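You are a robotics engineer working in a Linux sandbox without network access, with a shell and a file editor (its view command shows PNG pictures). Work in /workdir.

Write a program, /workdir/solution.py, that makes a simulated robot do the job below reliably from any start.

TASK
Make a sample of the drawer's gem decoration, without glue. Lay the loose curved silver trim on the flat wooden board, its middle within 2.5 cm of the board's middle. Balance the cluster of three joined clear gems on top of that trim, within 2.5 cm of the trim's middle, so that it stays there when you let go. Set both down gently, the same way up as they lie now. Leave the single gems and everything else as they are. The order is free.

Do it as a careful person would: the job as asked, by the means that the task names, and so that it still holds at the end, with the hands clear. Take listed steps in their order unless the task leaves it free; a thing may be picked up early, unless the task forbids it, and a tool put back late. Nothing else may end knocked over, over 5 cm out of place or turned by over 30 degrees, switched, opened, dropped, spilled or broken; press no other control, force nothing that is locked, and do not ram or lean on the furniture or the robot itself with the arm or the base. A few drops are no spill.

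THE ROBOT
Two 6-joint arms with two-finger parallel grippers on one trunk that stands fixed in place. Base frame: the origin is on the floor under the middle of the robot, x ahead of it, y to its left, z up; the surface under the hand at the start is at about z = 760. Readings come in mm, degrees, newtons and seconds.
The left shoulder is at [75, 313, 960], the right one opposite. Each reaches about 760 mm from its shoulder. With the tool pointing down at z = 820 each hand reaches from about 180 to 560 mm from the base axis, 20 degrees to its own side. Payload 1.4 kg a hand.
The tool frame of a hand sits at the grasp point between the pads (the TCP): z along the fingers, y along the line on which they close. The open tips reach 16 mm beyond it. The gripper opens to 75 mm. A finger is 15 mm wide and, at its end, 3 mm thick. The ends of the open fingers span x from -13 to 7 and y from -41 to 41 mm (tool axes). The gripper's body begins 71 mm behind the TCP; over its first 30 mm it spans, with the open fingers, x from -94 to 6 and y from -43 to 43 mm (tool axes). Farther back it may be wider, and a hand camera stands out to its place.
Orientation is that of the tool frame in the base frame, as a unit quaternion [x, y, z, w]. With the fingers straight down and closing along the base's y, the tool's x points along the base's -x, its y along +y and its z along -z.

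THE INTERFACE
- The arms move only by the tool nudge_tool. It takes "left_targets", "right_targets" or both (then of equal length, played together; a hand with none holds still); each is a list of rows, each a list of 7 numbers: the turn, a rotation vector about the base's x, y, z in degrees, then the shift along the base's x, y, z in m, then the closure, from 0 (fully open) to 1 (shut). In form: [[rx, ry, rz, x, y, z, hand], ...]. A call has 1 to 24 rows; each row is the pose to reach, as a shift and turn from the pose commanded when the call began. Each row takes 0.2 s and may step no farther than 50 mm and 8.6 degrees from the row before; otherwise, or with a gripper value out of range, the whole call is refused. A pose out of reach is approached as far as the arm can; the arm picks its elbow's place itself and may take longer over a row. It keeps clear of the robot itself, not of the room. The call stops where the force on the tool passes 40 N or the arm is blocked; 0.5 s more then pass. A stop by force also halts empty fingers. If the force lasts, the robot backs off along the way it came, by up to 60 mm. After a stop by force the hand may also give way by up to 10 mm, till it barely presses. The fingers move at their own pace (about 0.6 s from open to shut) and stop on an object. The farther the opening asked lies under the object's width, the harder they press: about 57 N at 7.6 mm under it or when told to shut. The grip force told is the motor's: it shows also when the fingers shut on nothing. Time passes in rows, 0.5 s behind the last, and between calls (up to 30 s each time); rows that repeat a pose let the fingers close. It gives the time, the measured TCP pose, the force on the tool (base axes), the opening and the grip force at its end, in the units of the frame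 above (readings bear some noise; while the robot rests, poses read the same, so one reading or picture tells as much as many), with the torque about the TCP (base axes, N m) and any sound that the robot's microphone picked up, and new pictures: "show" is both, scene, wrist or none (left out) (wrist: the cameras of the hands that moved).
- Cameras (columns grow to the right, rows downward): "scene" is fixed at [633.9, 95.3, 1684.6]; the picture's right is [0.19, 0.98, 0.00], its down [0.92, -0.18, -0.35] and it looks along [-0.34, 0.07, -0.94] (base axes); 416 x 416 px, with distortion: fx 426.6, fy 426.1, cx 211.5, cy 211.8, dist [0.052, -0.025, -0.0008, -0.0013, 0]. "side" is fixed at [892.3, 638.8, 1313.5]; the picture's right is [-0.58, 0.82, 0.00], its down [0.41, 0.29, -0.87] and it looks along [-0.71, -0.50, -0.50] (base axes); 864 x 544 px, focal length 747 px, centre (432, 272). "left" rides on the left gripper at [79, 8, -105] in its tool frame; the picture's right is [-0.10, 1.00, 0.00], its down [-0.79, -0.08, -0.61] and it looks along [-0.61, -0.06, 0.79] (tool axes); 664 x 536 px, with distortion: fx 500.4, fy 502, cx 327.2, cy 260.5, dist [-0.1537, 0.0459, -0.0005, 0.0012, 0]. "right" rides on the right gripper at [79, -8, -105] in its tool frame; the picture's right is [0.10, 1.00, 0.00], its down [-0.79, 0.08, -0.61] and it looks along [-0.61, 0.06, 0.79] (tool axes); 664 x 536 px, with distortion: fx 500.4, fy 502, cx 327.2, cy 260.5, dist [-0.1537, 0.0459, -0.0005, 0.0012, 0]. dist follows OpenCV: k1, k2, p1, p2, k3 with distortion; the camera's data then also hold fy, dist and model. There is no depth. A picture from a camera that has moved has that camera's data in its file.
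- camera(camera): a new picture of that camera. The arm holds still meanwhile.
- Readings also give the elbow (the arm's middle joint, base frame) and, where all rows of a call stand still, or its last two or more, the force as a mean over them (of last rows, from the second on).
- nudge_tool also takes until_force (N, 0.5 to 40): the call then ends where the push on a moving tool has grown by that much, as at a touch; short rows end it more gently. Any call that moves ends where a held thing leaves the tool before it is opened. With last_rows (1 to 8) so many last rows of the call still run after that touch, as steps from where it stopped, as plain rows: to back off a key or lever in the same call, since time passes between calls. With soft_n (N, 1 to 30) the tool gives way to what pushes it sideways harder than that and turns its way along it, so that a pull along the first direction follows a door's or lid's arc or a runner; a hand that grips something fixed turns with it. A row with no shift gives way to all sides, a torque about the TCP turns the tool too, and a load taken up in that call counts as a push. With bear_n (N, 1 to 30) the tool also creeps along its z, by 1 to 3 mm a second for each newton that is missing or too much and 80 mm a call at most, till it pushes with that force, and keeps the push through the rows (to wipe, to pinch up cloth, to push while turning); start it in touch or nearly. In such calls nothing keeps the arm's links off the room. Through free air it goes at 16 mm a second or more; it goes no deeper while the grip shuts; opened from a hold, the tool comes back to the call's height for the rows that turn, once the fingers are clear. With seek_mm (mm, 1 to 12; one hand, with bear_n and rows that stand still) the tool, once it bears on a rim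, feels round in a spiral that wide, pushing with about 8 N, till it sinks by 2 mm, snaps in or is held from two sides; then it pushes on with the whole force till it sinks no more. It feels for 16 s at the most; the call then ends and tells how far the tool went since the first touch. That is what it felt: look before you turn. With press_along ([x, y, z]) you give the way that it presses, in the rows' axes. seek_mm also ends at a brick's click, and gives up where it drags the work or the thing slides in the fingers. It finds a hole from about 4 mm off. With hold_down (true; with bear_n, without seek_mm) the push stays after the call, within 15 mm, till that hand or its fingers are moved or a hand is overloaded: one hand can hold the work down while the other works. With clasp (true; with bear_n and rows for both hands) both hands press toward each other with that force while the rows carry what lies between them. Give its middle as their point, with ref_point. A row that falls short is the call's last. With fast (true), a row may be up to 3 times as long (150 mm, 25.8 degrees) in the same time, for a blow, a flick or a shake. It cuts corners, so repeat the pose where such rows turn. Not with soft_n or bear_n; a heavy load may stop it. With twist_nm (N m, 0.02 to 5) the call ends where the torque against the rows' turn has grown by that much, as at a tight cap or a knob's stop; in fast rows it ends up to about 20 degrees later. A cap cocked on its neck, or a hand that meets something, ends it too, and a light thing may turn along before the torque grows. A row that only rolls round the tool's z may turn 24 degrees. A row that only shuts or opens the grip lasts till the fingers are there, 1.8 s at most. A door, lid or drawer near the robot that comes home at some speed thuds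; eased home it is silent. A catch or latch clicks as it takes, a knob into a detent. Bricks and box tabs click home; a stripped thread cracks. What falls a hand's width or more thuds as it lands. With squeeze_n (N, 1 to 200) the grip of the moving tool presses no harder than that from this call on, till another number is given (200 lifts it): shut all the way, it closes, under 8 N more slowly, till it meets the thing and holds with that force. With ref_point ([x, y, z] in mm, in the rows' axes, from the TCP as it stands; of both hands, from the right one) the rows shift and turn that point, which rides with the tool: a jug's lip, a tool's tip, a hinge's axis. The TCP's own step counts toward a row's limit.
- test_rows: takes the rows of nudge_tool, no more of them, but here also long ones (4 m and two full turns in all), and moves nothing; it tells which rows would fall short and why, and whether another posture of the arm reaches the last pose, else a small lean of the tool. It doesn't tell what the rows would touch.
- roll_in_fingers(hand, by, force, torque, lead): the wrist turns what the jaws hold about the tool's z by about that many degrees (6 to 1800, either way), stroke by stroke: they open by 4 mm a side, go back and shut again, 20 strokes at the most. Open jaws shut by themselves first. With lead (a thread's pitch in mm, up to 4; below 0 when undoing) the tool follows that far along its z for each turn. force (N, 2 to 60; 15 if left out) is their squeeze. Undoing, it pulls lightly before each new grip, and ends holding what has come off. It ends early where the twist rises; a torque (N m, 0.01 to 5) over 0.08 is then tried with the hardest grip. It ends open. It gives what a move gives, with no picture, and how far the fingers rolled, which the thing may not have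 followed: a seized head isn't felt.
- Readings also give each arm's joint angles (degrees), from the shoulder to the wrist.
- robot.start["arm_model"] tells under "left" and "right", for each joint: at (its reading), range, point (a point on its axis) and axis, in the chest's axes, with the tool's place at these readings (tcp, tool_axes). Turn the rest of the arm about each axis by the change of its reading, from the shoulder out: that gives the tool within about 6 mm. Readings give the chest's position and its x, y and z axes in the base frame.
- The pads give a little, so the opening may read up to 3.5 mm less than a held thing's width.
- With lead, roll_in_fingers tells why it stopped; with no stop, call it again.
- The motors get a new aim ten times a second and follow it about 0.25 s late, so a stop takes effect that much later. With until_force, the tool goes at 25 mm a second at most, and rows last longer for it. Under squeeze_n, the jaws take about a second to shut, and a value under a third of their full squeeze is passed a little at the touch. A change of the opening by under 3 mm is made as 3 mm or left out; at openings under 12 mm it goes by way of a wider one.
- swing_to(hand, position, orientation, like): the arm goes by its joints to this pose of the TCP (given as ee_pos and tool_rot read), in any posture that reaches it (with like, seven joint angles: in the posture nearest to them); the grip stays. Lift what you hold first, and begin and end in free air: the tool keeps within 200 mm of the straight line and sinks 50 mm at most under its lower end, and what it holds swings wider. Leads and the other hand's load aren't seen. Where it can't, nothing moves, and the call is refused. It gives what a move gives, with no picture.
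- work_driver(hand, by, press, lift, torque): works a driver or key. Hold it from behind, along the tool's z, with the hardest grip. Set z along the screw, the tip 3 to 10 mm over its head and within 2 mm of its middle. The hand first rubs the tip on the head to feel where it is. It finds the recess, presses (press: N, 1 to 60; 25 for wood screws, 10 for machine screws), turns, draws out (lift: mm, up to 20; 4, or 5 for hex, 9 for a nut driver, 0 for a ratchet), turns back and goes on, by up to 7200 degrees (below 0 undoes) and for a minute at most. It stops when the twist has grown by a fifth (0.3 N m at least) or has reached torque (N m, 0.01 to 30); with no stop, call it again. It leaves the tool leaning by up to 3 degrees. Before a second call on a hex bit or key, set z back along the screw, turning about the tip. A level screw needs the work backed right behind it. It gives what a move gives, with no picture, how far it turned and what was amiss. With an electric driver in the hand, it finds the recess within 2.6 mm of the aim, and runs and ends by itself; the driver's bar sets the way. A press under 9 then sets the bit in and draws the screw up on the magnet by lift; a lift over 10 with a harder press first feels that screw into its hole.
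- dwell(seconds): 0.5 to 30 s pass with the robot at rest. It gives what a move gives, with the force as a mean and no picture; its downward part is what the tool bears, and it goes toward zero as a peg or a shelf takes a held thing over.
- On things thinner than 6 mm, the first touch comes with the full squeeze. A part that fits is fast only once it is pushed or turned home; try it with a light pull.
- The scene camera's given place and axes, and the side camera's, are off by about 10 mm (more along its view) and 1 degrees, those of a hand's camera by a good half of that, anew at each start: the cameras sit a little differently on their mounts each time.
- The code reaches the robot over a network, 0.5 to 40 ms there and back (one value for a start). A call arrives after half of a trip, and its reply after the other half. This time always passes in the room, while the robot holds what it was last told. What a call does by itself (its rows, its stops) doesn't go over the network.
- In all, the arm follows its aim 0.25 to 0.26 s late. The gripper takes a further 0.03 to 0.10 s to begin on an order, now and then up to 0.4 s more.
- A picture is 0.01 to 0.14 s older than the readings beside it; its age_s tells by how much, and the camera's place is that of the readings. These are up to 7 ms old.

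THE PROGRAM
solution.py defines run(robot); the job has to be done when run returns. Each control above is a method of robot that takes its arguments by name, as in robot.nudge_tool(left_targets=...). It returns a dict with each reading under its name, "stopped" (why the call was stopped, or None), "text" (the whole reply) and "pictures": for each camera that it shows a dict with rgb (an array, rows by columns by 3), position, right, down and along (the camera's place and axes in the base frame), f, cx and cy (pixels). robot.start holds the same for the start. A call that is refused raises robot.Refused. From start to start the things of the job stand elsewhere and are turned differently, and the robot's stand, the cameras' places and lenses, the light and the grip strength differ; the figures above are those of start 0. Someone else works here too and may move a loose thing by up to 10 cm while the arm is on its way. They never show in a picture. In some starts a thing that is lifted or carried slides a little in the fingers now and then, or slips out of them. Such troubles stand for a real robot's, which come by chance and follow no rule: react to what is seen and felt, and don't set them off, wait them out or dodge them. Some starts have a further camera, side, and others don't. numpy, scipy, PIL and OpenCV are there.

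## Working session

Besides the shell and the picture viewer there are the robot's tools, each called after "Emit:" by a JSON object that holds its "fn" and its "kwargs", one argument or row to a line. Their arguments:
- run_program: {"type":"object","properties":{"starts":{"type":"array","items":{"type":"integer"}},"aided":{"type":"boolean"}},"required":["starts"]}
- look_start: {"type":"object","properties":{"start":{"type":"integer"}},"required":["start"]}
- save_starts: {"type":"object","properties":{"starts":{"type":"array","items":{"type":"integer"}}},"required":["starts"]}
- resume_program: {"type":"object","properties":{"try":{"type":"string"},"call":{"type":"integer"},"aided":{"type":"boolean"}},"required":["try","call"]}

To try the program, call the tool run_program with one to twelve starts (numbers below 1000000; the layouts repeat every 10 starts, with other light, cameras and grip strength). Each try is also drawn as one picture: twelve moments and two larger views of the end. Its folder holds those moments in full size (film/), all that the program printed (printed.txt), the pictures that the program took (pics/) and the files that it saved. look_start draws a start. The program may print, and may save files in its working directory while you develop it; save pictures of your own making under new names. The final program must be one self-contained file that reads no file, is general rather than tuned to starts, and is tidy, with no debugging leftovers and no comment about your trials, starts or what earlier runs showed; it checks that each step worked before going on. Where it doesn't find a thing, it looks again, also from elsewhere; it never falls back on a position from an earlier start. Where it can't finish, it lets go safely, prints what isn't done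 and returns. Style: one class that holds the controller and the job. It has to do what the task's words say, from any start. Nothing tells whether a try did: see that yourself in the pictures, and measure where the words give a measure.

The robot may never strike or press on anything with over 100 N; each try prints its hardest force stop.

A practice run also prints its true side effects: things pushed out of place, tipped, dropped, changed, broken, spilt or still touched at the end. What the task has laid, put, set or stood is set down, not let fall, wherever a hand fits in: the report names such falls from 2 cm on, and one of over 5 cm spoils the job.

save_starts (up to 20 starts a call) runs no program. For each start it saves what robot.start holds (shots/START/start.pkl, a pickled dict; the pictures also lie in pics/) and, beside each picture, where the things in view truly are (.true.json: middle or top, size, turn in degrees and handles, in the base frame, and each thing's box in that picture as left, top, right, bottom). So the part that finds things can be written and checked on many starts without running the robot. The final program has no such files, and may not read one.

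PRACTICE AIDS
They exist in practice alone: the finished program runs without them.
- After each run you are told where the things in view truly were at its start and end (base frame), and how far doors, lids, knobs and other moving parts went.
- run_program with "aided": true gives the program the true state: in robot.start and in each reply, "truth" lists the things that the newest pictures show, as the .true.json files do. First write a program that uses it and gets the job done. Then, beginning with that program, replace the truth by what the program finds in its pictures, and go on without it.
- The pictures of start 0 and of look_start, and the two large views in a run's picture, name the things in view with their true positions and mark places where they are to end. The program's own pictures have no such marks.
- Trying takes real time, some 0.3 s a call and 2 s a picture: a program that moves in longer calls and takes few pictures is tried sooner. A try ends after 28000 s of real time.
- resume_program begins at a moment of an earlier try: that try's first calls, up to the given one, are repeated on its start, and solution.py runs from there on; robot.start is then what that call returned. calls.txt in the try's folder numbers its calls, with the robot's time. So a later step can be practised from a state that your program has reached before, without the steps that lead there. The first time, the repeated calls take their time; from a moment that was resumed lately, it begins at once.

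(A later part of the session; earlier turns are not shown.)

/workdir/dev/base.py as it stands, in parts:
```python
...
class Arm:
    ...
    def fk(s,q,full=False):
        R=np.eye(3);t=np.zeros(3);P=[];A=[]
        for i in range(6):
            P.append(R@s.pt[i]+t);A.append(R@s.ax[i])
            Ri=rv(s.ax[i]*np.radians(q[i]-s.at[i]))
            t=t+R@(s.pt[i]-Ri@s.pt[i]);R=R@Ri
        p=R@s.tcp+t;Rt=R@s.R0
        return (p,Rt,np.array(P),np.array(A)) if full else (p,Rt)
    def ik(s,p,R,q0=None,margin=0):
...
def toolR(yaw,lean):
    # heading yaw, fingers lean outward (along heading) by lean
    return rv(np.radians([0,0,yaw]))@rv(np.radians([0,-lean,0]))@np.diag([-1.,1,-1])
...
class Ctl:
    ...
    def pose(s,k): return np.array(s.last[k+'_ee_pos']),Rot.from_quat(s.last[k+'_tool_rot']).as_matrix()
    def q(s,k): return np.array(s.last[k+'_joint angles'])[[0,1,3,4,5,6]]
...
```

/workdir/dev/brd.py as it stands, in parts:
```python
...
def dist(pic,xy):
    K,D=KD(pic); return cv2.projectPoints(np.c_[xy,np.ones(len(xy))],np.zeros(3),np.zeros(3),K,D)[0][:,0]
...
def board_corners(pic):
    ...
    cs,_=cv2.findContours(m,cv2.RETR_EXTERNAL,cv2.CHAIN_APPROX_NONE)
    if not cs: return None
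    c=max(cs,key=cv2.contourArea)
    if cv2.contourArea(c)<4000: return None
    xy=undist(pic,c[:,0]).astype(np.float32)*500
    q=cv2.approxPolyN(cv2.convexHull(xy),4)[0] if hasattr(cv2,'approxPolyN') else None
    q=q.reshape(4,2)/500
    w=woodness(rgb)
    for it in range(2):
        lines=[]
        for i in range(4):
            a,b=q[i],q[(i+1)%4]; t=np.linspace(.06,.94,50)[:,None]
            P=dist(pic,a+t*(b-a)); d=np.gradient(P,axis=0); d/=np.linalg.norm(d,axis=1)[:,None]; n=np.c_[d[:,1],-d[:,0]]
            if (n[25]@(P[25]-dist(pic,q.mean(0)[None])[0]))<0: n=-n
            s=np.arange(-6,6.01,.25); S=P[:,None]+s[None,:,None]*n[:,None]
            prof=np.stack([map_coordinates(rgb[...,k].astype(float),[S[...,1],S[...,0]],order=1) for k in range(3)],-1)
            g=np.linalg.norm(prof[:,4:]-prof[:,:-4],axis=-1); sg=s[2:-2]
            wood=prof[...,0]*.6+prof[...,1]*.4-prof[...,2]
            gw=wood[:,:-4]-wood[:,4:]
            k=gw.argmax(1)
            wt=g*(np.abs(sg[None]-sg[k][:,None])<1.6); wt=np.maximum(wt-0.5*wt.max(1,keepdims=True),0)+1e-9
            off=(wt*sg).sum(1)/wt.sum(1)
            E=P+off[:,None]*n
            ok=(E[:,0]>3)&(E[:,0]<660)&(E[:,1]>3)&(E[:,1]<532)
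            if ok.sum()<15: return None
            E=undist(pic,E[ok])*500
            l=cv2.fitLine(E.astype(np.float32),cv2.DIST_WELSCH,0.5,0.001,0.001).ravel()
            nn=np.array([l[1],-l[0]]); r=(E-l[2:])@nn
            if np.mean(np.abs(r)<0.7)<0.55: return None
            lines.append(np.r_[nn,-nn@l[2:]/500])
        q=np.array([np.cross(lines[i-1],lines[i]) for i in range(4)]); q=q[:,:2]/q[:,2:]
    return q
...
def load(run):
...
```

```bash
cd /workdir; cat >> dev/base.py <<'E'
    def rows(s,k,poses,grip=None,**kw):
        if grip is not None: s.grip[k]=grip
        p0,R0=s.cmd[k]
        rows=[[float(x) for x in(*np.degrees(Rot.from_matrix(R@R0.T).as_rotvec()),*((p-p0)/1000),s.grip[k])] for p,R in poses]
        s.last=s.r.nudge_tool(**{k+'_targets':rows},**kw)
        p,R=poses[-1]; s.cmd[k]=(p,R); pm,Rm=s.pose(k)
        print(k,'cmd',p.round(1),'err',(pm-p).round(1),np.degrees(Rot.from_matrix(Rm@R.T).as_rotvec()).round(1),'F',s.last[k+'_ft_force'],'w',s.last[k+'_width'],s.last['stopped'])
        if s.last['stopped'] or 'out of reach' in s.last['text']:
            print([x for x in s.last['text'].split('\n') if 'reach' in x]); s.cmd[k]=(pm,Rm)
        s.log.append(dict(s.last,side=k,cmd=(p,R)))
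        return s.last
    def jmove(s,k,p,R,grip=None,**kw):
        a=s.arm[k]; q0,_=a.ik(*s.cmd[k],s.q(k)); q1,e=a.ik(np.array(p,float),R,margin=3)
        if e>1: print('unreachable',k,p); return None
        for n in range(1,70):
            P=[a.fk(q0+(q1-q0)*i/n) for i in range(n+1)]
            if all(np.linalg.norm(u[0]-v[0])<42 and Rot.from_matrix(u[1]@v[1].T).magnitude()<np.radians(7.8) for u,v in zip(P,P[1:])): break
        P=P[1:]+P[-1:]
        while len(P)>24: s.rows(k,P[:20],grip); P=P[20:]
        return s.rows(k,P,grip,**kw)
E
cp dev/base.py solution.py; cat >> solution.py <<'E'
def run(robot):
    c=Ctl(robot)
    c.jmove('left',[330,100,900],toolR(0,0))
    for p,R in (([335,-20,905],toolR(90,35)),([290,10,905],toolR(65,35))):
        c.jmove('right',p,R,show='wrist')
    c.jmove('right',[335,-20,905],toolR(90,35))
    c.jmove('left',[330,100,900],toolR(-90,0))
    c.jmove('right',[335,-40,905],toolR(90,35),show='wrist')
    c.jmove('right',[250,-330,980],toolR(0,0))
    for g in(0,.25,.5,.66,1):
        c.jmove('left',[420,0,860],toolR(0,0),grip=g)
        c.rows('left',[c.cmd['left']]*3,show='wrist')
    print('small steps')
    p,R=c.cmd['left']
    for d in [[0,1,0]]*6+[[0,-1,0]]*8+[[1,0,0]]*5+[[-1,0,0]]*8:
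        p=p+d; c.rows('left',[(p,R)]*2); print('   meas',c.last['left_ee_pos'],c.last['left_joint angles'])
    print('touch')
    c.jmove('left',[420,0,810],toolR(0,0),grip=.3)
    p,R=c.cmd['left']
    for i in range(24):
        p=p-[0,0,2.5]; c.rows('left',[(p,R)]*2); print('   meas',c.last['left_ee_pos'],c.last['left_joint angles'])
        if c.last['left_ft_force'][2]>18: break
    c.rows('left',[c.cmd['left']],show='both')
    c.jmove('left',[420,0,810],toolR(0,0),grip=.3)
    for f in (2,4):
        p,R=c.cmd['left']
        r=c.rows('left',[(p-[0,0,3*i],R) for i in range(1,20)],until_force=f); print('   meas',c.last['left_ee_pos'],c.last['left_joint angles']); print(r['text'][:400])
        c.rows('left',[c.cmd['left']]*2);print('   meas',c.last['left_ee_pos'])
        c.jmove('left',[420,0,810],toolR(0,0),grip=.3)
    pickle.dump((robot.start,c.log),open('log.pkl','wb'))
E
```

```text
(no output)
```

Emit:
{"fn": "run_program", "kwargs": {
  "starts": [0],
  "aided": true
}}

```text
start 0: the program ran to its end; ended at 85 s after 77 calls; force stops 0; side effects: none; picture: runs/003_start0/film.png
truly, at the start (base frame, mm): silver trim middle [518.0, 146.0, 772.0], turned -90.0 degrees; trial board middle [346.0, 73.0, 764.0], turned -102.0 degrees; gem cluster middle [385.0, -109.0, 763.0], turned 135.0 degrees; clear gem middle [578.0, 413.0, 767.0], turned -137.0 degrees; black gem middle [582.0, 555.0, 767.0], turned 67.0 degrees; clear gem middle [586.0, 438.0, 767.0], turned 154.0 degrees; orange gem middle [580.0, 592.0, 767.0], turned 91.0 degrees; white dish middle [605.0, 425.0, 773.0], turned -90.0 degrees; clear gem middle [599.0, 397.0, 767.0], turned -8.0 degrees; clear gem middle [607.0, 421.0, 767.0], turned -133.0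 degrees; black gem middle [602.0, 581.0, 767.0], turned -136.0 degrees; blue dish middle [605.0, 575.0, 773.0], turned -90.0 degrees; orange gem middle [609.0, 559.0, 767.0], turned -83.0 degrees; clear gem middle [614.0, 443.0, 767.0], turned -67.0 degrees
truly, at the end (base frame, mm): silver trim middle [518.0, 146.0, 772.0], turned -90.0 degrees; trial board middle [346.0, 73.0, 764.0], turned -102.0 degrees; gem cluster middle [385.0, -109.0, 763.0], turned 135.0 degrees; silicone mat middle [655.0, -300.0, 761.0], turned -90.0 degrees; glue gun trigger middle [655.0, -330.0, 808.0], slid to -0.0 (shut 0.0, open 14.0); hot glue gun middle [655.0, -328.0, 832.0], turned 90.0 degrees; trimmed drawer middle [857.0, 100.0, 841.0], turned -90.0 degrees; clear gem middle [599.0, 397.0, 767.0], turned -8.0 degrees; clear gem middle [578.0, 413.0, 767.0], turned -137.0 degrees
truly, parts that move: glue gun trigger slides from 0 (shut) to 14 (open) mm: -0 at the start, -0 to -0 on the way, -0 at the end
.5, 8.1] w 52.2 None
   meas [420.4, -1.0, 778.9] [36.8, 63.6, 0.0, 53.4, 62.4, 90.3, 36.2]
left cmd [420.    0.  752.5] err [ 0.  -1.6 26.4] [-0.2 -0.6 -0.7] F [3.9, -1.5, 8.7] w 52.2 None
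   meas [420.0, -1.6, 778.9] [36.9, 63.6, 0.0, 53.5, 62.3, 90.2, 36.2]
left cmd [420.   0. 750.] err [-0.5 -2.  28.8] [-0.3 -0.5 -0.6] F [5.3, -3.5, 8.7] w 52.2 None
   meas [419.5, -2.0, 778.8] [36.9, 63.6, 0.0, 53.6, 62.3, 90.0, 36.2]
left cmd [420.   0. 750.] err [-0.5 -2.  28.8] [-0.3 -0.5 -0.6] F [6.1, -3.3, 8.5] w 52.2 None
left cmd [420.   0. 810.] err [-3.8  2.6 -6.2] [ 0.9  1.1 -0.6] F [0.6, -0.7, -2.3] w 52.2 None
left cmd [420.   0. 753.] err [-3.3  1.5 50.1] [ 0.7  1.  -0.6] F [-0.4, -1.3, 0.3] w 52.2 stopped in row 3 (left hand): the force on the tool changed by as much as was asked; the commanded pose now lies on the row's line, as far along as the tool got
[]
   meas [416.7, 1.5, 803.1] [36.7, 63.1, 0.0, 49.2, 69.0, 90.0, 36.1]
clock: 80.0
left_ee_pos: [416.7, 1.5, 803.1]
left_tool_rot: [0.005, 1.0, 0.006, -0.009]
left_ft_force: [-0.4, -1.3, 0.3]
left_moment: [0.01, 0.0, 0.0]
left_width: 52.2
left_gripper_force: 0.0
left_joint angles: [36.7, 63.1, 0.0, 49.2, 69.0, 90.0, 36.1]
left_elbow: [264.9, 147.1, 1080.0]
right_ee_pos: [251.9, -330.6, 979.3]
right_tool_rot: [-0.003, 1.0, 0.003, 0.002]
right_ft_force: [0.2, 0.1, -0.2
left cmd [416.7   1.5 803.1] err [0. 0. 0.] [0. 0. 0.] F [0.2, 0.0, 0.2] w 52.2 None
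   meas [416.7, 1.5, 803.1]
left cmd [420.   0. 810.] err [-3.2  2.  -6.3] [ 0.5  0.7 -0.5] F [0.1, 0.1, -2.1] w 52.2 None
left cmd [420.   0. 753.] err [-2.4  2.  49.7] [ 0.3  0.6 -0.5] F [-1.1, 0.8, -1.0] w 52.2 stopped in row 3 (left hand): the force on the tool changed by as much as was asked; the commanded pose now lies on the row's line, as far along as the tool got
[]
   meas [417.6, 2.0, 802.7] [36.6, 62.5, 0.0, 50.3, 67.9, 90.0, 36.3]
clock: 83.0
left_ee_pos: [417.6, 2.0, 802.7]
left_tool_rot: [0.004, 1.0, 0.003, -0.005]
left_ft_force: [-1.1, 0.8, -1.0]
left_moment: [-0.01, -0.03, -0.01]
left_width: 52.2
left_gripper_force: 0.1
left_joint angles: [36.6, 62.5, 0.0, 50.3, 67.9, 90.0, 36.3]
left_elbow: [263.9, 147.8, 1081.9]
right_ee_pos: [251.9, -330.5, 979.2]
right_tool_rot: [-0.003, 1.0, 0.003, 0.002]
right_ft_force: [-0.4, 0.0
left cmd [417.6   2.  802.7] err [ 0.7 -1.  -0.2] [ 0.  -0.1  0.2] F [0.6, -0.6, 0.2] w 52.2 None
   meas [418.3, 1.0, 802.5]
left cmd [420.   0. 810.] err [-1.   1.  -6.3] [ 0.1  0.2 -0. ] F [2.2, -2.6, -0.8] w 52.2 None
```

```bash
cd /workdir; python3 -c "
import pickle,numpy as np
from PIL import Image
st,log=pickle.load(open('runs/003_start0/log.pkl','rb'))
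for i,l in enumerate(log[17:70]):
    print(i+17,l['cmd'][0].round(1),l['left_ee_pos'],l['left_joint angles'],l.get('left_mean force'))
P=[(i,k,p['rgb']) for i,l in enumerate(log) for k,p in l['pictures'].items()]
print([(i,k) for i,k,_ in P])
W=Image.new('RGB',(664*3,536*2))
sel=[0,1,2,3,5,7]
for n,j in enumerate(sel):
    im=Image.fromarray((255*(P[j][2]/255.)**0.6).astype('uint8'))
    W.paste(im.rotate(180) if n<3 else im,((n%3)*664,(n//3)*536))
W.save('m.png')
"
```

```text
17 [420.   1. 860.] [417.4, 0.5, 860.4] [36.9, 60.1, 0.0, 41.6, 78.3, 90.5, 36.3] None
18 [420.   2. 860.] [416.4, 2.1, 859.5] [36.8, 60.1, 0.0, 41.8, 78.5, 90.5, 36.3] None
19 [420.   3. 860.] [417.0, 2.4, 859.4] [36.8, 60.1, 0.0, 41.9, 78.3, 90.5, 36.3] None
20 [420.   4. 860.] [416.1, 4.4, 857.2] [36.7, 59.8, 0.0, 42.9, 77.9, 90.5, 36.2] None
21 [420.   5. 860.] [416.1, 4.4, 857.2] [36.6, 59.8, 0.0, 42.9, 77.9, 90.5, 36.2] None
22 [420.   6. 860.] [416.8, 5.6, 857.3] [36.5, 59.8, 0.0, 42.9, 77.9, 90.5, 36.1] None
23 [420.   5. 860.] [416.9, 5.3, 858.4] [36.5, 59.8, 0.0, 42.7, 78.1, 90.5, 36.1] None
24 [420.   4. 860.] [416.7, 4.9, 858.4] [36.6, 59.8, 0.0, 42.7, 78.1, 90.5, 36.1] None
25 [420.   3. 860.] [418.4, 3.1, 861.0] [36.6, 59.8, 0.0, 42.0, 78.2, 90.5, 36.1] None
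26 [420.   2. 860.] [419.8, 0.8, 866.6] [36.7, 59.8, 0.0, 40.6, 79.0, 90.5, 36.1] None
27 [420.   1. 860.] [419.6, 0.4, 866.6] [36.8, 59.8, 0.0, 40.6, 78.9, 90.5, 36.2] None
28 [420.   0. 860.] [420.1, -0.0, 866.3] [36.8, 60.1, 0.0, 40.1, 79.1, 90.5, 36.2] None
29 [420.  -1. 860.] [420.1, -0.1, 866.3] [36.8, 60.1, 0.0, 40.1, 79.1, 90.5, 36.2] None
30 [420.  -2. 860.] [420.9, -1.5, 867.1] [36.9, 60.7, 0.0, 38.7, 79.8, 90.5, 36.2] None
31 [421.  -2. 860.] [420.9, -1.5, 867.1] [36.9, 60.7, 0.0, 38.7, 79.8, 90.5, 36.2] None
32 [422.  -2. 860.] [422.1, -2.2, 867.1] [36.9, 61.4, 0.0, 37.5, 80.3, 90.5, 36.2] None
33 [423.  -2. 860.] [422.2, -2.1, 867.1] [36.8, 61.4, 0.0, 37.5, 80.3, 90.5, 36.2] None
34 [424.  -2. 860.] [422.9, -2.2, 867.0] [36.8, 61.9, 0.0, 36.6, 80.8, 90.5, 36.2] None
35 [425.  -2. 860.] [424.4, -2.4, 867.1] [36.7, 62.5, 0.0, 35.3, 81.4, 90.5, 36.2] None
36 [424.  -2. 860.] [424.2, -3.1, 867.0] [36.8, 62.5, 0.0, 35.2, 81.5, 90.5, 36.2] None
37 [423.  -2. 860.] [423.1, -2.9, 865.3] [36.8, 62.6, 0.0, 35.7, 81.2, 90.5, 36.2] None
38 [422.  -2. 860.] [421.4, -2.0, 862.1] [36.9, 62.5, 0.0, 36.5, 81.0, 90.5, 36.2] None
39 [421.  -2. 860.] [419.7, -0.7, 858.3] [36.9, 62.5, 0.0, 37.5, 80.6, 90.5, 36.3] None
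40 [420.  -2. 860.] [418.2, -0.1, 856.4] [36.9, 62.1, 0.0, 38.7, 80.0, 90.5, 36.3] None
41 [419.  -2. 860.] [418.2, -0.1, 856.4] [36.9, 62.1, 0.0, 38.7, 80.0, 90.5, 36.3] None
42 [418.  -2. 860.] [417.1, 0.1, 857.1] [37.0, 61.6, 0.0, 39.6, 79.6, 90.5, 36.4] None
43 [417.  -2. 860.] [416.0, 0.1, 856.8] [37.1, 61.1, 0.0, 40.6, 79.1, 90.5, 36.4] None
44 [420.   0. 810.] [422.5, -1.7, 820.4] [36.8, 61.3, 0.0, 48.2, 69.6, 90.6, 36.4] None
45 [420.    0.  807.5] [422.0, -2.0, 817.8] [36.9, 61.4, 0.0, 48.7, 69.1, 90.6, 36.5] None
46 [420.   0. 805.] [420.6, -1.3, 813.5] [36.9, 61.4, 0.0, 49.6, 68.3, 90.6, 36.5] None
47 [420.    0.  802.5] [420.6, -1.6, 811.9] [36.9, 61.4, 0.0, 49.9, 67.9, 90.6, 36.5] None
48 [420.   0. 800.] [421.5, -1.9, 810.0] [36.9, 61.6, 0.0, 50.0, 67.6, 90.6, 36.5] None
49 [420.    0.  797.5] [420.9, -1.8, 807.3] [36.9, 61.7, 0.0, 50.6, 67.0, 90.6, 36.5] None
50 [420.   0. 795.] [420.9, -2.1, 806.6] [37.0, 61.7, 0.0, 50.6, 66.9, 90.6, 36.5] None
51 [420.    0.  792.5] [421.6, -2.0, 803.0] [36.9, 61.9, 0.0, 51.0, 66.2, 90.6, 36.5] None
52 [420.   0. 790.] [420.7, -1.3, 799.8] [36.9, 62.0, 0.0, 51.7, 65.5, 90.6, 36.5] None
53 [420.    0.  787.5] [420.5, -1.7, 796.8] [36.9, 62.3, 0.0, 51.7, 65.3, 90.6, 36.5] None
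54 [420.   0. 785.] [421.1, -2.4, 795.5] [37.0, 62.4, 0.0, 51.8, 64.9, 90.6, 36.5] None
55 [420.    0.  782.5] [420.0, -1.6, 790.7] [37.0, 62.7, 0.0, 52.3, 64.4, 90.6, 36.5] None
56 [420.   0. 780.] [421.4, -2.3, 789.9] [36.9, 62.7, 0.0, 52.5, 63.9, 90.6, 36.5] None
57 [420.    0.  777.5] [420.7, -1.4, 786.9] [36.9, 63.1, 0.0, 52.5, 63.8, 90.6, 36.5] None
58 [420.   0. 775.] [422.2, -2.6, 785.4] [36.9, 63.2, 0.0, 52.6, 63.3, 90.6, 36.5] None
59 [420.    0.  772.5] [419.9, -1.7, 781.7] [37.0, 63.3, 0.0, 53.3, 62.8, 90.6, 36.5] None
60 [420.   0. 770.] [419.9, -0.8, 779.7] [36.9, 63.5, 0.0, 53.3, 62.8, 90.6, 36.5] None
61 [420.    0.  767.5] [419.8, -1.2, 779.6] [37.0, 63.6, 0.0, 53.3, 62.7, 90.6, 36.5] None
62 [420.   0. 765.] [420.2, -0.8, 779.5] [36.9, 63.6, 0.0, 53.3, 62.7, 90.6, 36.4] None
63 [420.    0.  762.5] [420.0, -1.0, 779.3] [36.9, 63.6, 0.0, 53.3, 62.7, 90.5, 36.4] None
64 [420.   0. 760.] [419.8, -1.3, 779.2] [37.0, 63.5, 0.0, 53.4, 62.6, 90.5, 36.4] None
65 [420.    0.  757.5] [420.1, -1.3, 779.1] [36.9, 63.6, 0.0, 53.4, 62.5, 90.4, 36.3] None
66 [420.   0. 755.] [420.4, -1.0, 778.9] [36.8, 63.6, 0.0, 53.4, 62.4, 90.3, 36.2] None
67 [420.    0.  752.5] [420.0, -1.6, 778.9] [36.9, 63.6, 0.0, 53.5, 62.3, 90.2, 36.2] None
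68 [420.   0. 750.] [419.5, -2.0, 778.8] [36.9, 63.6, 0.0, 53.6, 62.3, 90.0, 36.2] None
69 [420.   0. 750.] [419.5, -2.0, 778.8] [36.8, 63.6, 0.0, 53.6, 62.3, 90.0, 36.2] [5.0, -3.46, 8.83]
[(1, 'right'), (2, 'right'), (5, 'right'), (8, 'left'), (10, 'left'), (12, 'left'), (14, 'left'), (16, 'left'), (69, 'scene'), (69, 'left')]
```

View /workdir/m.png

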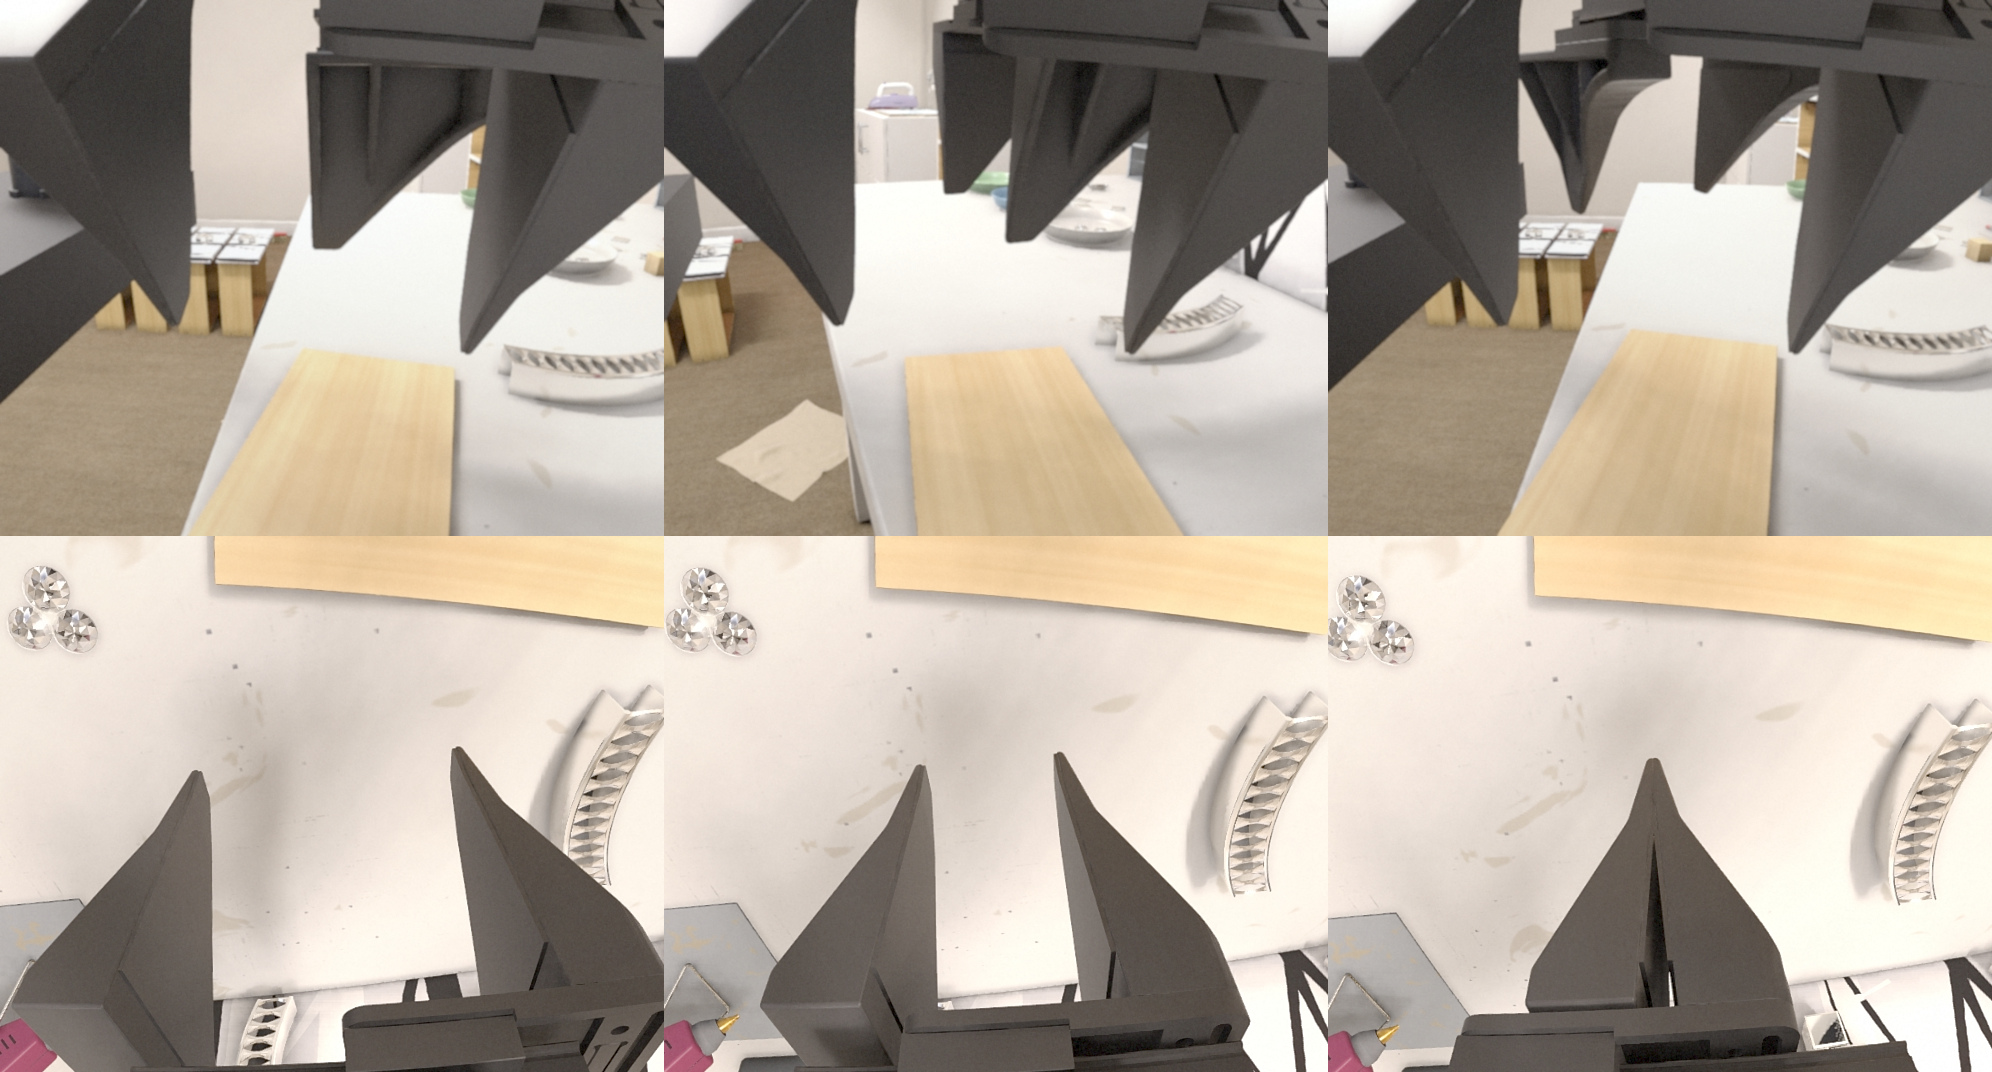

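```bash
cd /workdir; cat > dev/v1.py <<'E'
from brd import *
from PIL import Image
st,C,obs=load('runs/002_start0')
W=Image.new('RGB',(1800,1000))
for n,i in enumerate((1,4)):
    o=[o for o in obs if o['i']==i][0]; pic=o['pic']; uv=dist(pic,o['xy'])
    im=pic['rgb'].copy()
    W.paste(Image.fromarray(im).resize((620,500)),(0,500*n))
    for j in range(4):
        x,y=np.round(uv[j]).astype(int); x=max(x,25); y=max(y,25); t=cv2.resize(im[y-25:y+25,x-25:x+25],None,fx=5,fy=5,interpolation=cv2.INTER_CUBIC)
        for a in range(4):
            L=dist(pic,o['xy'][a]+np.linspace(0,1,200)[:,None]*(o['xy'][(a+1)%4]-o['xy'][a]))
            for p in L: cv2.circle(t,tuple(np.round((p-[x-25,y-25]+.5)*5-.5).astype(int).tolist()),1,(255,0,0),-1)
        W.paste(Image.fromarray(t),(640+j*260,500*n))
W.crop((0,0,1700,1000)).save('m.png')
E
python3 dev/v1.py
```

```text
(no output)
```

View /workdir/m.png

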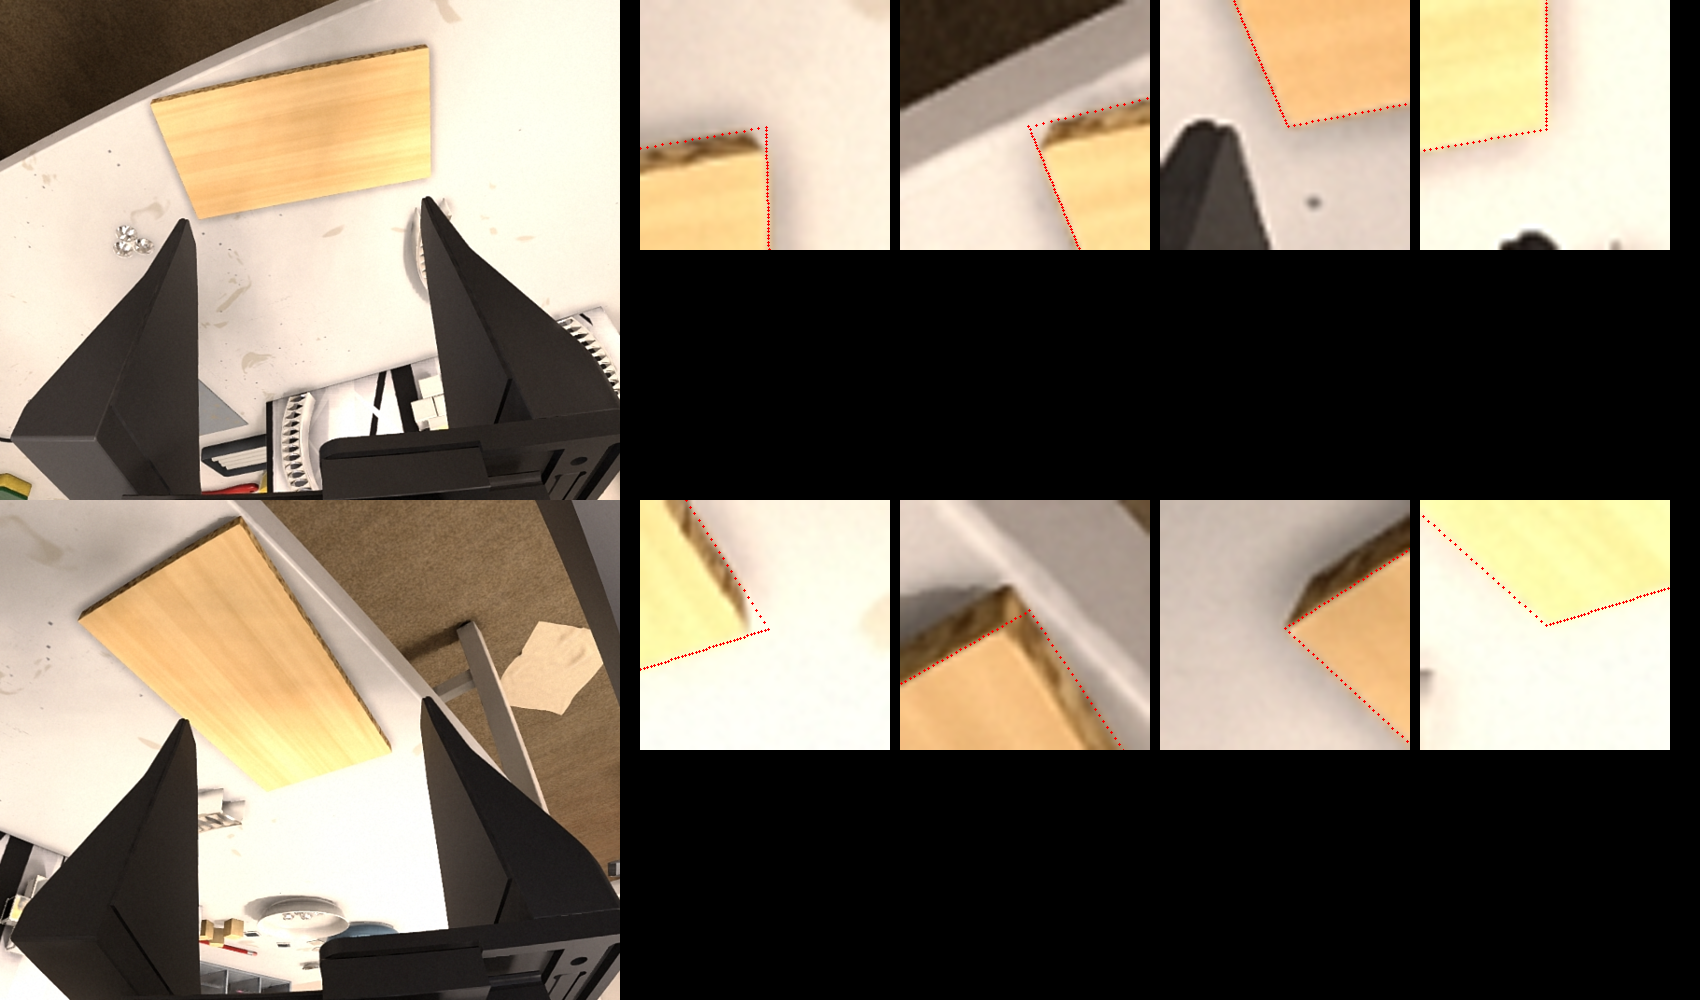

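```bash
cd /workdir; python3 - <<'E'
s=open('dev/brd.py').read()
a=s.index("            s=np.arange(-6,6.01,.25)"); b=s.index("            E=P+off")
s=s[:a]+'''            s=np.arange(-14,6.01,.25); S=P[:,None]+s[None,:,None]*n[:,None]
            prof=np.stack([map_coordinates(rgb[...,k].astype(float),[S[...,1],S[...,0]],order=1,mode='nearest') for k in range(3)],-1)
            prof=prof.reshape(-1,5,len(s),3).mean(1); P=P[2::5]; n=n[2::5]
            g=np.linalg.norm(prof[:,6:]-prof[:,:-6],axis=-1); sg=s[3:-3]
            pk=(g[:,1:-1]>=g[:,:-2])&(g[:,1:-1]>g[:,2:])&(g[:,1:-1]>0.33*g.max(1,keepdims=True))
            k=pk.argmax(1)+1; r_=np.arange(len(k))
            wt=np.maximum(g-0.7*g[r_,k][:,None],0)*(np.abs(sg[None]-sg[k][:,None])<1.3)+1e-9
            off=(wt*sg).sum(1)/wt.sum(1)
'''+s[b:]
s=s.replace("np.linspace(.06,.94,50)","np.linspace(.08,.92,125)").replace("n[25]@(P[25]","n[60]@(P[60]").replace("ok.sum()<15","ok.sum()<8")
open('dev/brd.py','w').write(s)
E
python3 dev/brd.py runs/002_start0 runs/002_start8 | awk '{printf "%s ",$NF}'; echo;  python3 dev/fit.py runs/002_start0 runs/002_start8 | sed 's/array//g' | grep -v "^--" | awk 'NR%8==3||NR%8==4||NR%8==7||NR%8==0'
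```

```text
0.14 0.37 0.22 0.05 0.18 0.09 0.13 0.11 0.11 0.18 0.20 0.10 0.33 0.08 0.08 0.10 0.05 0.05 0.15 0.11 0.11 0.31 0.24 0.55 0.42 0.06 
runs/002_start0 left ['off', 'sag', 'mr', 'mt'] rms 0.81 med 0.51 [1.8 1.1 2.1 1.8 1.1 1.4 0.9 1.2 1.3 1.8 2.  0.6 1.7 1.3 1.1 1.6]
     {'off': ([ 0.73, -0.69,  0.33,  0.82,  2.33,  0.92]), 'sag': ([-0.  ,  0.03, -0.03,  0.49,  0.78,  0.  ]), 'mr': ([-0.76,  0.1 , -0.48]), 'mt': ([ 7.87, -1.76, -1.36]), 'b': ([-4.47,  0.75,  0.1 ,  0.45])}
runs/002_start0 left ['off', 'sag', 'mr', 'mt', 'br', 'bt', 'f'] rms 0.61 med 0.38 [0.5 0.5 0.8 1.  0.5 0.6 0.4 1.4 1.4 0.5 1.9 0.5 0.8 1.  1.4 2. ]
     {'off': ([ 1.91, -0.  ,  0.46,  0.39,  2.3 ,  1.19]), 'sag': ([-0.  ,  0.06, -0.02,  0.73,  1.02, -0.02]), 'mr': ([-0.63,  0.36, -0.22]), 'mt': ([ 5.68, -0.84, -0.12]), 'br': ([-0.09, -1.33,  0.79]), 'bt': ([ 4.16,  0.36, -1.79]), 'f': ([-0.01]), 'b': ([-0.01, -0.  ,  0.  ,  0.01])}
runs/002_start0 right ['off', 'sag', 'mr', 'mt'] rms 0.37 med 0.25 [0.9 0.6 0.2]
     {'off': ([-1.82,  1.27, -1.05,  2.13,  0.47,  1.37]), 'sag': ([ 0.  , -0.03,  0.08,  0.04,  0.11, -0.01]), 'mr': ([ 1.23, -0.18,  0.06]), 'mt': ([-9.1 ,  2.32,  7.01]), 'b': ([0.02, 0.  , 0.02, 0.12])}
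runs/002_start0 right ['off', 'sag', 'mr', 'mt', 'br', 'bt', 'f'] rms 0.17 med 0.13 [0.2 0.4 0.3]
     {'off': ([-0.62,  1.34, -0.86,  2.73,  0.58,  2.06]), 'sag': ([ 0.  , -0.  , -0.02,  0.11,  0.1 , -0.01]), 'mr': ([ 0.23, -0.62,  0.28]), 'mt': ([-3.89, -0.67,  2.33]), 'br': ([-0.7 , -1.07, -0.65]), 'bt': ([ 3.77,  2.77, -4.25]), 'f': ([0.01]), 'b': ([-0.01, -0.  ,  0.01, -0.01])}
runs/002_start8 left ['off', 'sag', 'mr', 'mt'] rms 0.48 med 0.30 [0.6 0.8 1.3 0.8 0.9]
     {'off': ([-1.95, -0.25,  0.6 , -0.56, -0.93, -3.25]), 'sag': ([-0.  , -0.09,  0.15, -0.07,  2.14,  0.01]), 'mr': ([-0.81, -0.41,  0.19]), 'mt': ([-2.22,  1.8 ,  2.72]), 'b': ([-0.2 ,  0.13,  0.06, -0.13])}
runs/002_start8 left ['off', 'sag', 'mr', 'mt', 'br', 'bt', 'f'] rms 0.30 med 0.23 [0.6 0.4 0.5 0.6 0.6]
     {'off': ([-1.06, -1.06,  1.43, -1.43, -0.96, -3.29]), 'sag': ([0.  , 0.1 , 0.14, 0.38, 0.45, 0.  ]), 'mr': ([-0.16, -0.39,  0.18]), 'mt': ([4.68, 1.19, 3.67]), 'br': ([ 0.39, -0.84,  1.14]), 'bt': ([ 5.76, -9.52,  0.18]), 'f': ([-0.01]), 'b': ([-0.01,  0.01, -0.  , -0.07])}
runs/002_start8 right ['off', 'sag', 'mr', 'mt'] rms 0.26 med 0.15 [0.8 0.3]
     {'off': ([-1.86,  1.86, -0.88,  0.44, -1.13,  0.53]), 'sag': ([-0.  , -0.03,  0.21,  0.29, -0.06, -0.01]), 'mr': ([-0.68,  0.58,  0.45]), 'mt': ([-3.37, -7.26,  1.31]), 'b': ([-0.02, -0.03,  0.02,  0.03])}
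runs/002_start8 right ['off', 'sag', 'mr', 'mt', 'br', 'bt', 'f'] rms 0.20 med 0.07 [0.5 0.4]
     {'off': ([-0.73,  0.83, -0.01,  0.92, -1.28,  1.07]), 'sag': ([ 0.  ,  0.  ,  0.15,  0.12, -0.02, -0.01]), 'mr': ([-0.5 ,  0.26,  0.37]), 'mt': ([-0.97, -4.27, -0.3 ]), 'br': ([-0.39, -0.08, -0.76]), 'bt': ([ 7.88,  3.62, -4.28]), 'f': ([-0.01]), 'b': ([-0.01, -0.01,  0.01, -0.04])}
```

```bash
cd /workdir; python3 - <<'E'
s=open('dev/brd.py').read()
s=s.replace("for it in range(2):","for it in range(3):").replace("if np.mean(np.abs(r)<0.7)<0.55: return None","if it==2 and np.mean(np.abs(r)<0.7)<0.55: return None")
s=s.replace("g[:,1:-1]>0.33*g.max(1,keepdims=True)","g[:,1:-1]>0.4*g.max(1,keepdims=True)")
s=s.replace("""            l=cv2.fitLine(E.astype(np.float32),cv2.DIST_WELSCH,0.5,0.001,0.001).ravel()
""","""            I,J=np.triu_indices(len(E),4); dd=E[J]-E[I]; N=np.c_[dd[:,1],-dd[:,0]]/np.linalg.norm(dd,axis=1)[:,None]
            rr=np.abs(N@E.T-(N*E[I]).sum(1)[:,None]); inl=rr[np.minimum(rr,.7).sum(1).argmin()]<.7
            l=cv2.fitLine(E[inl].astype(np.float32),cv2.DIST_L2,0,0.001,0.001).ravel()
""")
open('dev/brd.py','w').write(s)
E
python3 dev/brd.py runs/002_start0 runs/002_start8 | awk '{printf "%s ",$NF}'; echo;  python3 dev/fit.py runs/002_start0 runs/002_start8 | sed 's/array//g' | grep -v "^--" | awk 'NR%8==3||NR%8==4||NR%8==7||NR%8==0'
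```

```text
0.15 0.35 0.16 0.18 0.13 0.15 0.15 0.08 0.13 0.09 0.16 0.07 0.13 0.16 0.12 0.08 0.05 0.10 0.09 0.06 0.29 0.05 0.03 0.14 0.17 0.07 0.23 0.05 0.10 0.14 0.28 0.25 0.08 0.31 0.25 0.04 0.31 0.11 0.08 0.12 0.32 0.10 0.49 30.76 30.73 25.74 0.18 0.13 0.06 41.09 0.02 5.51 
runs/002_start0 left ['off', 'sag', 'mr', 'mt'] rms 0.82 med 0.52 [1.8 1.1 1.6 2.4 1.9 0.9 1.6 1.  1.1 1.5 1.5 2.2 0.6 1.8 1.4 1.4 0.9 1.6]
     {'off': ([ 0.71, -0.57,  0.73,  0.79,  2.32,  1.02]), 'sag': ([-0.  ,  0.03, -0.1 ,  0.59,  0.69, -0.02]), 'mr': ([-0.87,  0.17, -0.4 ]), 'mt': ([ 7.45, -2.32, -1.76]), 'b': ([-4.41,  0.75,  0.05,  0.48])}
runs/002_start0 left ['off', 'sag', 'mr', 'mt', 'br', 'bt', 'f'] rms 0.62 med 0.42 [0.6 0.7 0.7 1.  0.8 0.5 0.9 0.5 1.5 1.4 0.5 1.6 0.4 0.9 1.1 1.1 1.3 1.9]
     {'off': ([1.44, 0.29, 0.19, 0.43, 2.3 , 1.19]), 'sag': ([-0.  ,  0.05, -0.01,  0.68,  0.97, -0.03]), 'mr': ([-0.65,  0.38, -0.24]), 'mt': ([ 5.42, -1.09,  0.1 ]), 'br': ([-0.11, -1.37,  0.29]), 'bt': ([ 3.62,  0.83, -1.39]), 'f': ([-0.01]), 'b': ([-0.01, -0.  ,  0.  ,  0.02])}
runs/002_start0 right ['off', 'sag', 'mr', 'mt'] rms 0.95 med 0.67 [1.  1.2 2.4 2.1 1.2 1.4 1.2 1.8 2.1]
     {'off': ([-0.58,  1.81, -0.02,  2.48,  1.22,  2.96]), 'sag': ([-0.  , -0.07, -0.19,  0.35,  1.59, -0.01]), 'mr': ([ 0.48, -0.53,  0.74]), 'mt': ([-6.81, -2.03,  9.81]), 'b': ([-0.47, -0.47,  0.1 , -0.96])}
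runs/002_start0 right ['off', 'sag', 'mr', 'mt', 'br', 'bt', 'f'] rms 0.53 med 0.33 [0.8 0.6 1.  0.6 0.9 1.1 0.9 1.9 0.9]
     {'off': ([-0.09,  0.14,  0.8 ,  2.18,  0.79,  3.03]), 'sag': ([ 0.  ,  0.01, -0.12,  0.15,  1.25, -0.02]), 'mr': ([-0.04, -0.47,  0.5 ]), 'mt': ([-5.75, -2.73,  5.34]), 'br': ([-0.89, -1.15, -0.01]), 'bt': ([ 8.19,  0.78, -4.8 ]), 'f': ([0.]), 'b': ([-0.01, -0.  ,  0.01, -0.07])}
runs/002_start8 left ['off', 'sag', 'mr', 'mt'] rms 0.96 med 0.63 [1.1 2.  1.4 2.8 1.6 0.7 0.7 1.4 1.7 1.1 0.9 1.4 3.8 2.1 1.4 1.6]
     {'off': ([-0.17, -0.73,  1.96, -0.1 , -0.6 , -2.37]), 'sag': ([ 0.  ,  0.01, -0.31,  0.94,  0.43,  0.12]), 'mr': ([-0.11, -0.37, -0.51]), 'mt': ([5.94, 3.25, 8.27]), 'b': ([-2.3 ,  0.61, -0.11, -0.47])}
runs/002_start8 left ['off', 'sag', 'mr', 'mt', 'br', 'bt', 'f'] rms 0.79 med 0.44 [0.6 1.1 1.1 1.7 1.6 0.8 0.5 1.4 0.8 0.4 0.7 1.  3.5 1.  2.2 0.9]
     {'off': ([ 0.79,  0.62,  0.87, -0.94, -0.68, -2.52]), 'sag': ([ 0.  ,  0.02, -0.06,  0.8 ,  1.07,  0.15]), 'mr': ([ 0.27, -0.23, -0.48]), 'mt': ([5.99, 5.65, 7.85]), 'br': ([ 0.12, -1.57,  1.6 ]), 'bt': ([-2.4 , -4.54,  0.57]), 'f': ([-0.]), 'b': ([ 0.  ,  0.01, -0.  , -0.08])}
runs/002_start8 right ['off', 'sag', 'mr', 'mt'] rms 0.22 med 0.17 [0.4 0.3 0.3 0.2]
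     {'off': ([-1.35,  0.55, -1.39,  2.81, -1.8 ,  0.73]), 'sag': ([ 0.  ,  0.02,  0.15,  0.49,  0.17, -0.  ]), 'mr': ([0.3 , 0.39, 0.62]), 'mt': ([ -1.61, -14.36,   9.45]), 'b': ([-0.02, -0.03,  0.05,  0.04])}
runs/002_start8 right ['off', 'sag', 'mr', 'mt', 'br', 'bt', 'f'] rms 0.14 med 0.07 [0.5 0.3 0.2 0.2]
     {'off': ([-0.56,  0.51, -0.19,  2.83, -1.83,  1.11]), 'sag': ([ 0.  ,  0.03,  0.05,  0.18, -0.02, -0.  ]), 'mr': ([0.13, 0.33, 0.66]), 'mt': ([ -0.6 , -12.28,   4.17]), 'br': ([ 0.1 , -0.83, -0.55]), 'bt': ([ 4.64,  1.36, -6.75]), 'f': ([0.]), 'b': ([-0.01, -0.  ,  0.01, -0.03])}
```

```bash
cd /workdir; cp dev/base.py solution.py; cat >> solution.py <<'E'
def run(robot):
    c=Ctl(robot)
    T={t['name']:t for t in robot.start['truth']}
    rng=np.random.default_rng(int(robot.start['left_ee_pos'][0]*10))
    def upd():
        for t in c.last.get('truth',[]): T[t['name']]=t
    for k,other in(('left','right'),('right','left')):
        sg=1 if k=='left' else -1
        c.jmove(other,[230,-sg*400,990],toolR(0,0))
        pic=robot.start['pictures'][k]; p0,R0=np.array(robot.start[k+'_ee_pos']),Rot.from_quat(robot.start[k+'_tool_rot']).as_matrix()
        cp=R0.T@(pic['position']-p0); cM=np.array([R0.T@pic[x] for x in('right','down','along')])
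        for y in ((230,60) if k=='left' else (-60,-200)):
            c.jmove(k,[270,y,985],toolR(0,0),grip=0,show='wrist'); upd()
        for name,N in(('trial board',8 if k=='left' else 6),('silver trim',3),('gem cluster',3)):
            n=0
            for tries in range(400):
                t=np.array(T[name]['centre'])
                rad=np.degrees(np.arctan2(t[1]-sg*300,t[0]-60))
                if name=='trial board':
                    R=toolR(rad+rng.uniform(-115,115),rng.uniform(-20,25)); ray=np.array([0,-.17,1])@cM; d=rng.uniform(260,400)
                else:
                    R=toolR(rng.uniform(-8,8) if name=='silver trim' else rad+rng.uniform(-60,60),rng.uniform(-5,28)); ray=np.array([0,rng.uniform(-.3,-.1),1])@cM; d=[290,230,195][n]
                p=t-R@(cp+ray*d)
                if p[2]<(860 if name=='trial board' else 825) or p[0]<200 or p[0]>560 or sg*p[1]<-230 or p[1]>400: continue
                q,e=c.arm[k].ik(p,R,margin=4)
                if e>1 or q[2]<22: continue
                if c.cmd[k][0][2]<860: c.jmove(k,c.cmd[k][0]+[-20,sg*15,40],c.cmd[k][1])
                c.jmove(k,p,R,show='wrist',grip=0 if name=='trial board' or n<2 else .25); upd()
                n+=1
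                if n>=N: break
        c.jmove(k,c.cmd[k][0]+[-20,sg*15,40],c.cmd[k][1],grip=0)
    pickle.dump((robot.start,c.log),open('log.pkl','wb'))
E
sed -i "s/^        print(k,'cmd'.*$/        pass/" solution.py
```

```text
(no output)
```

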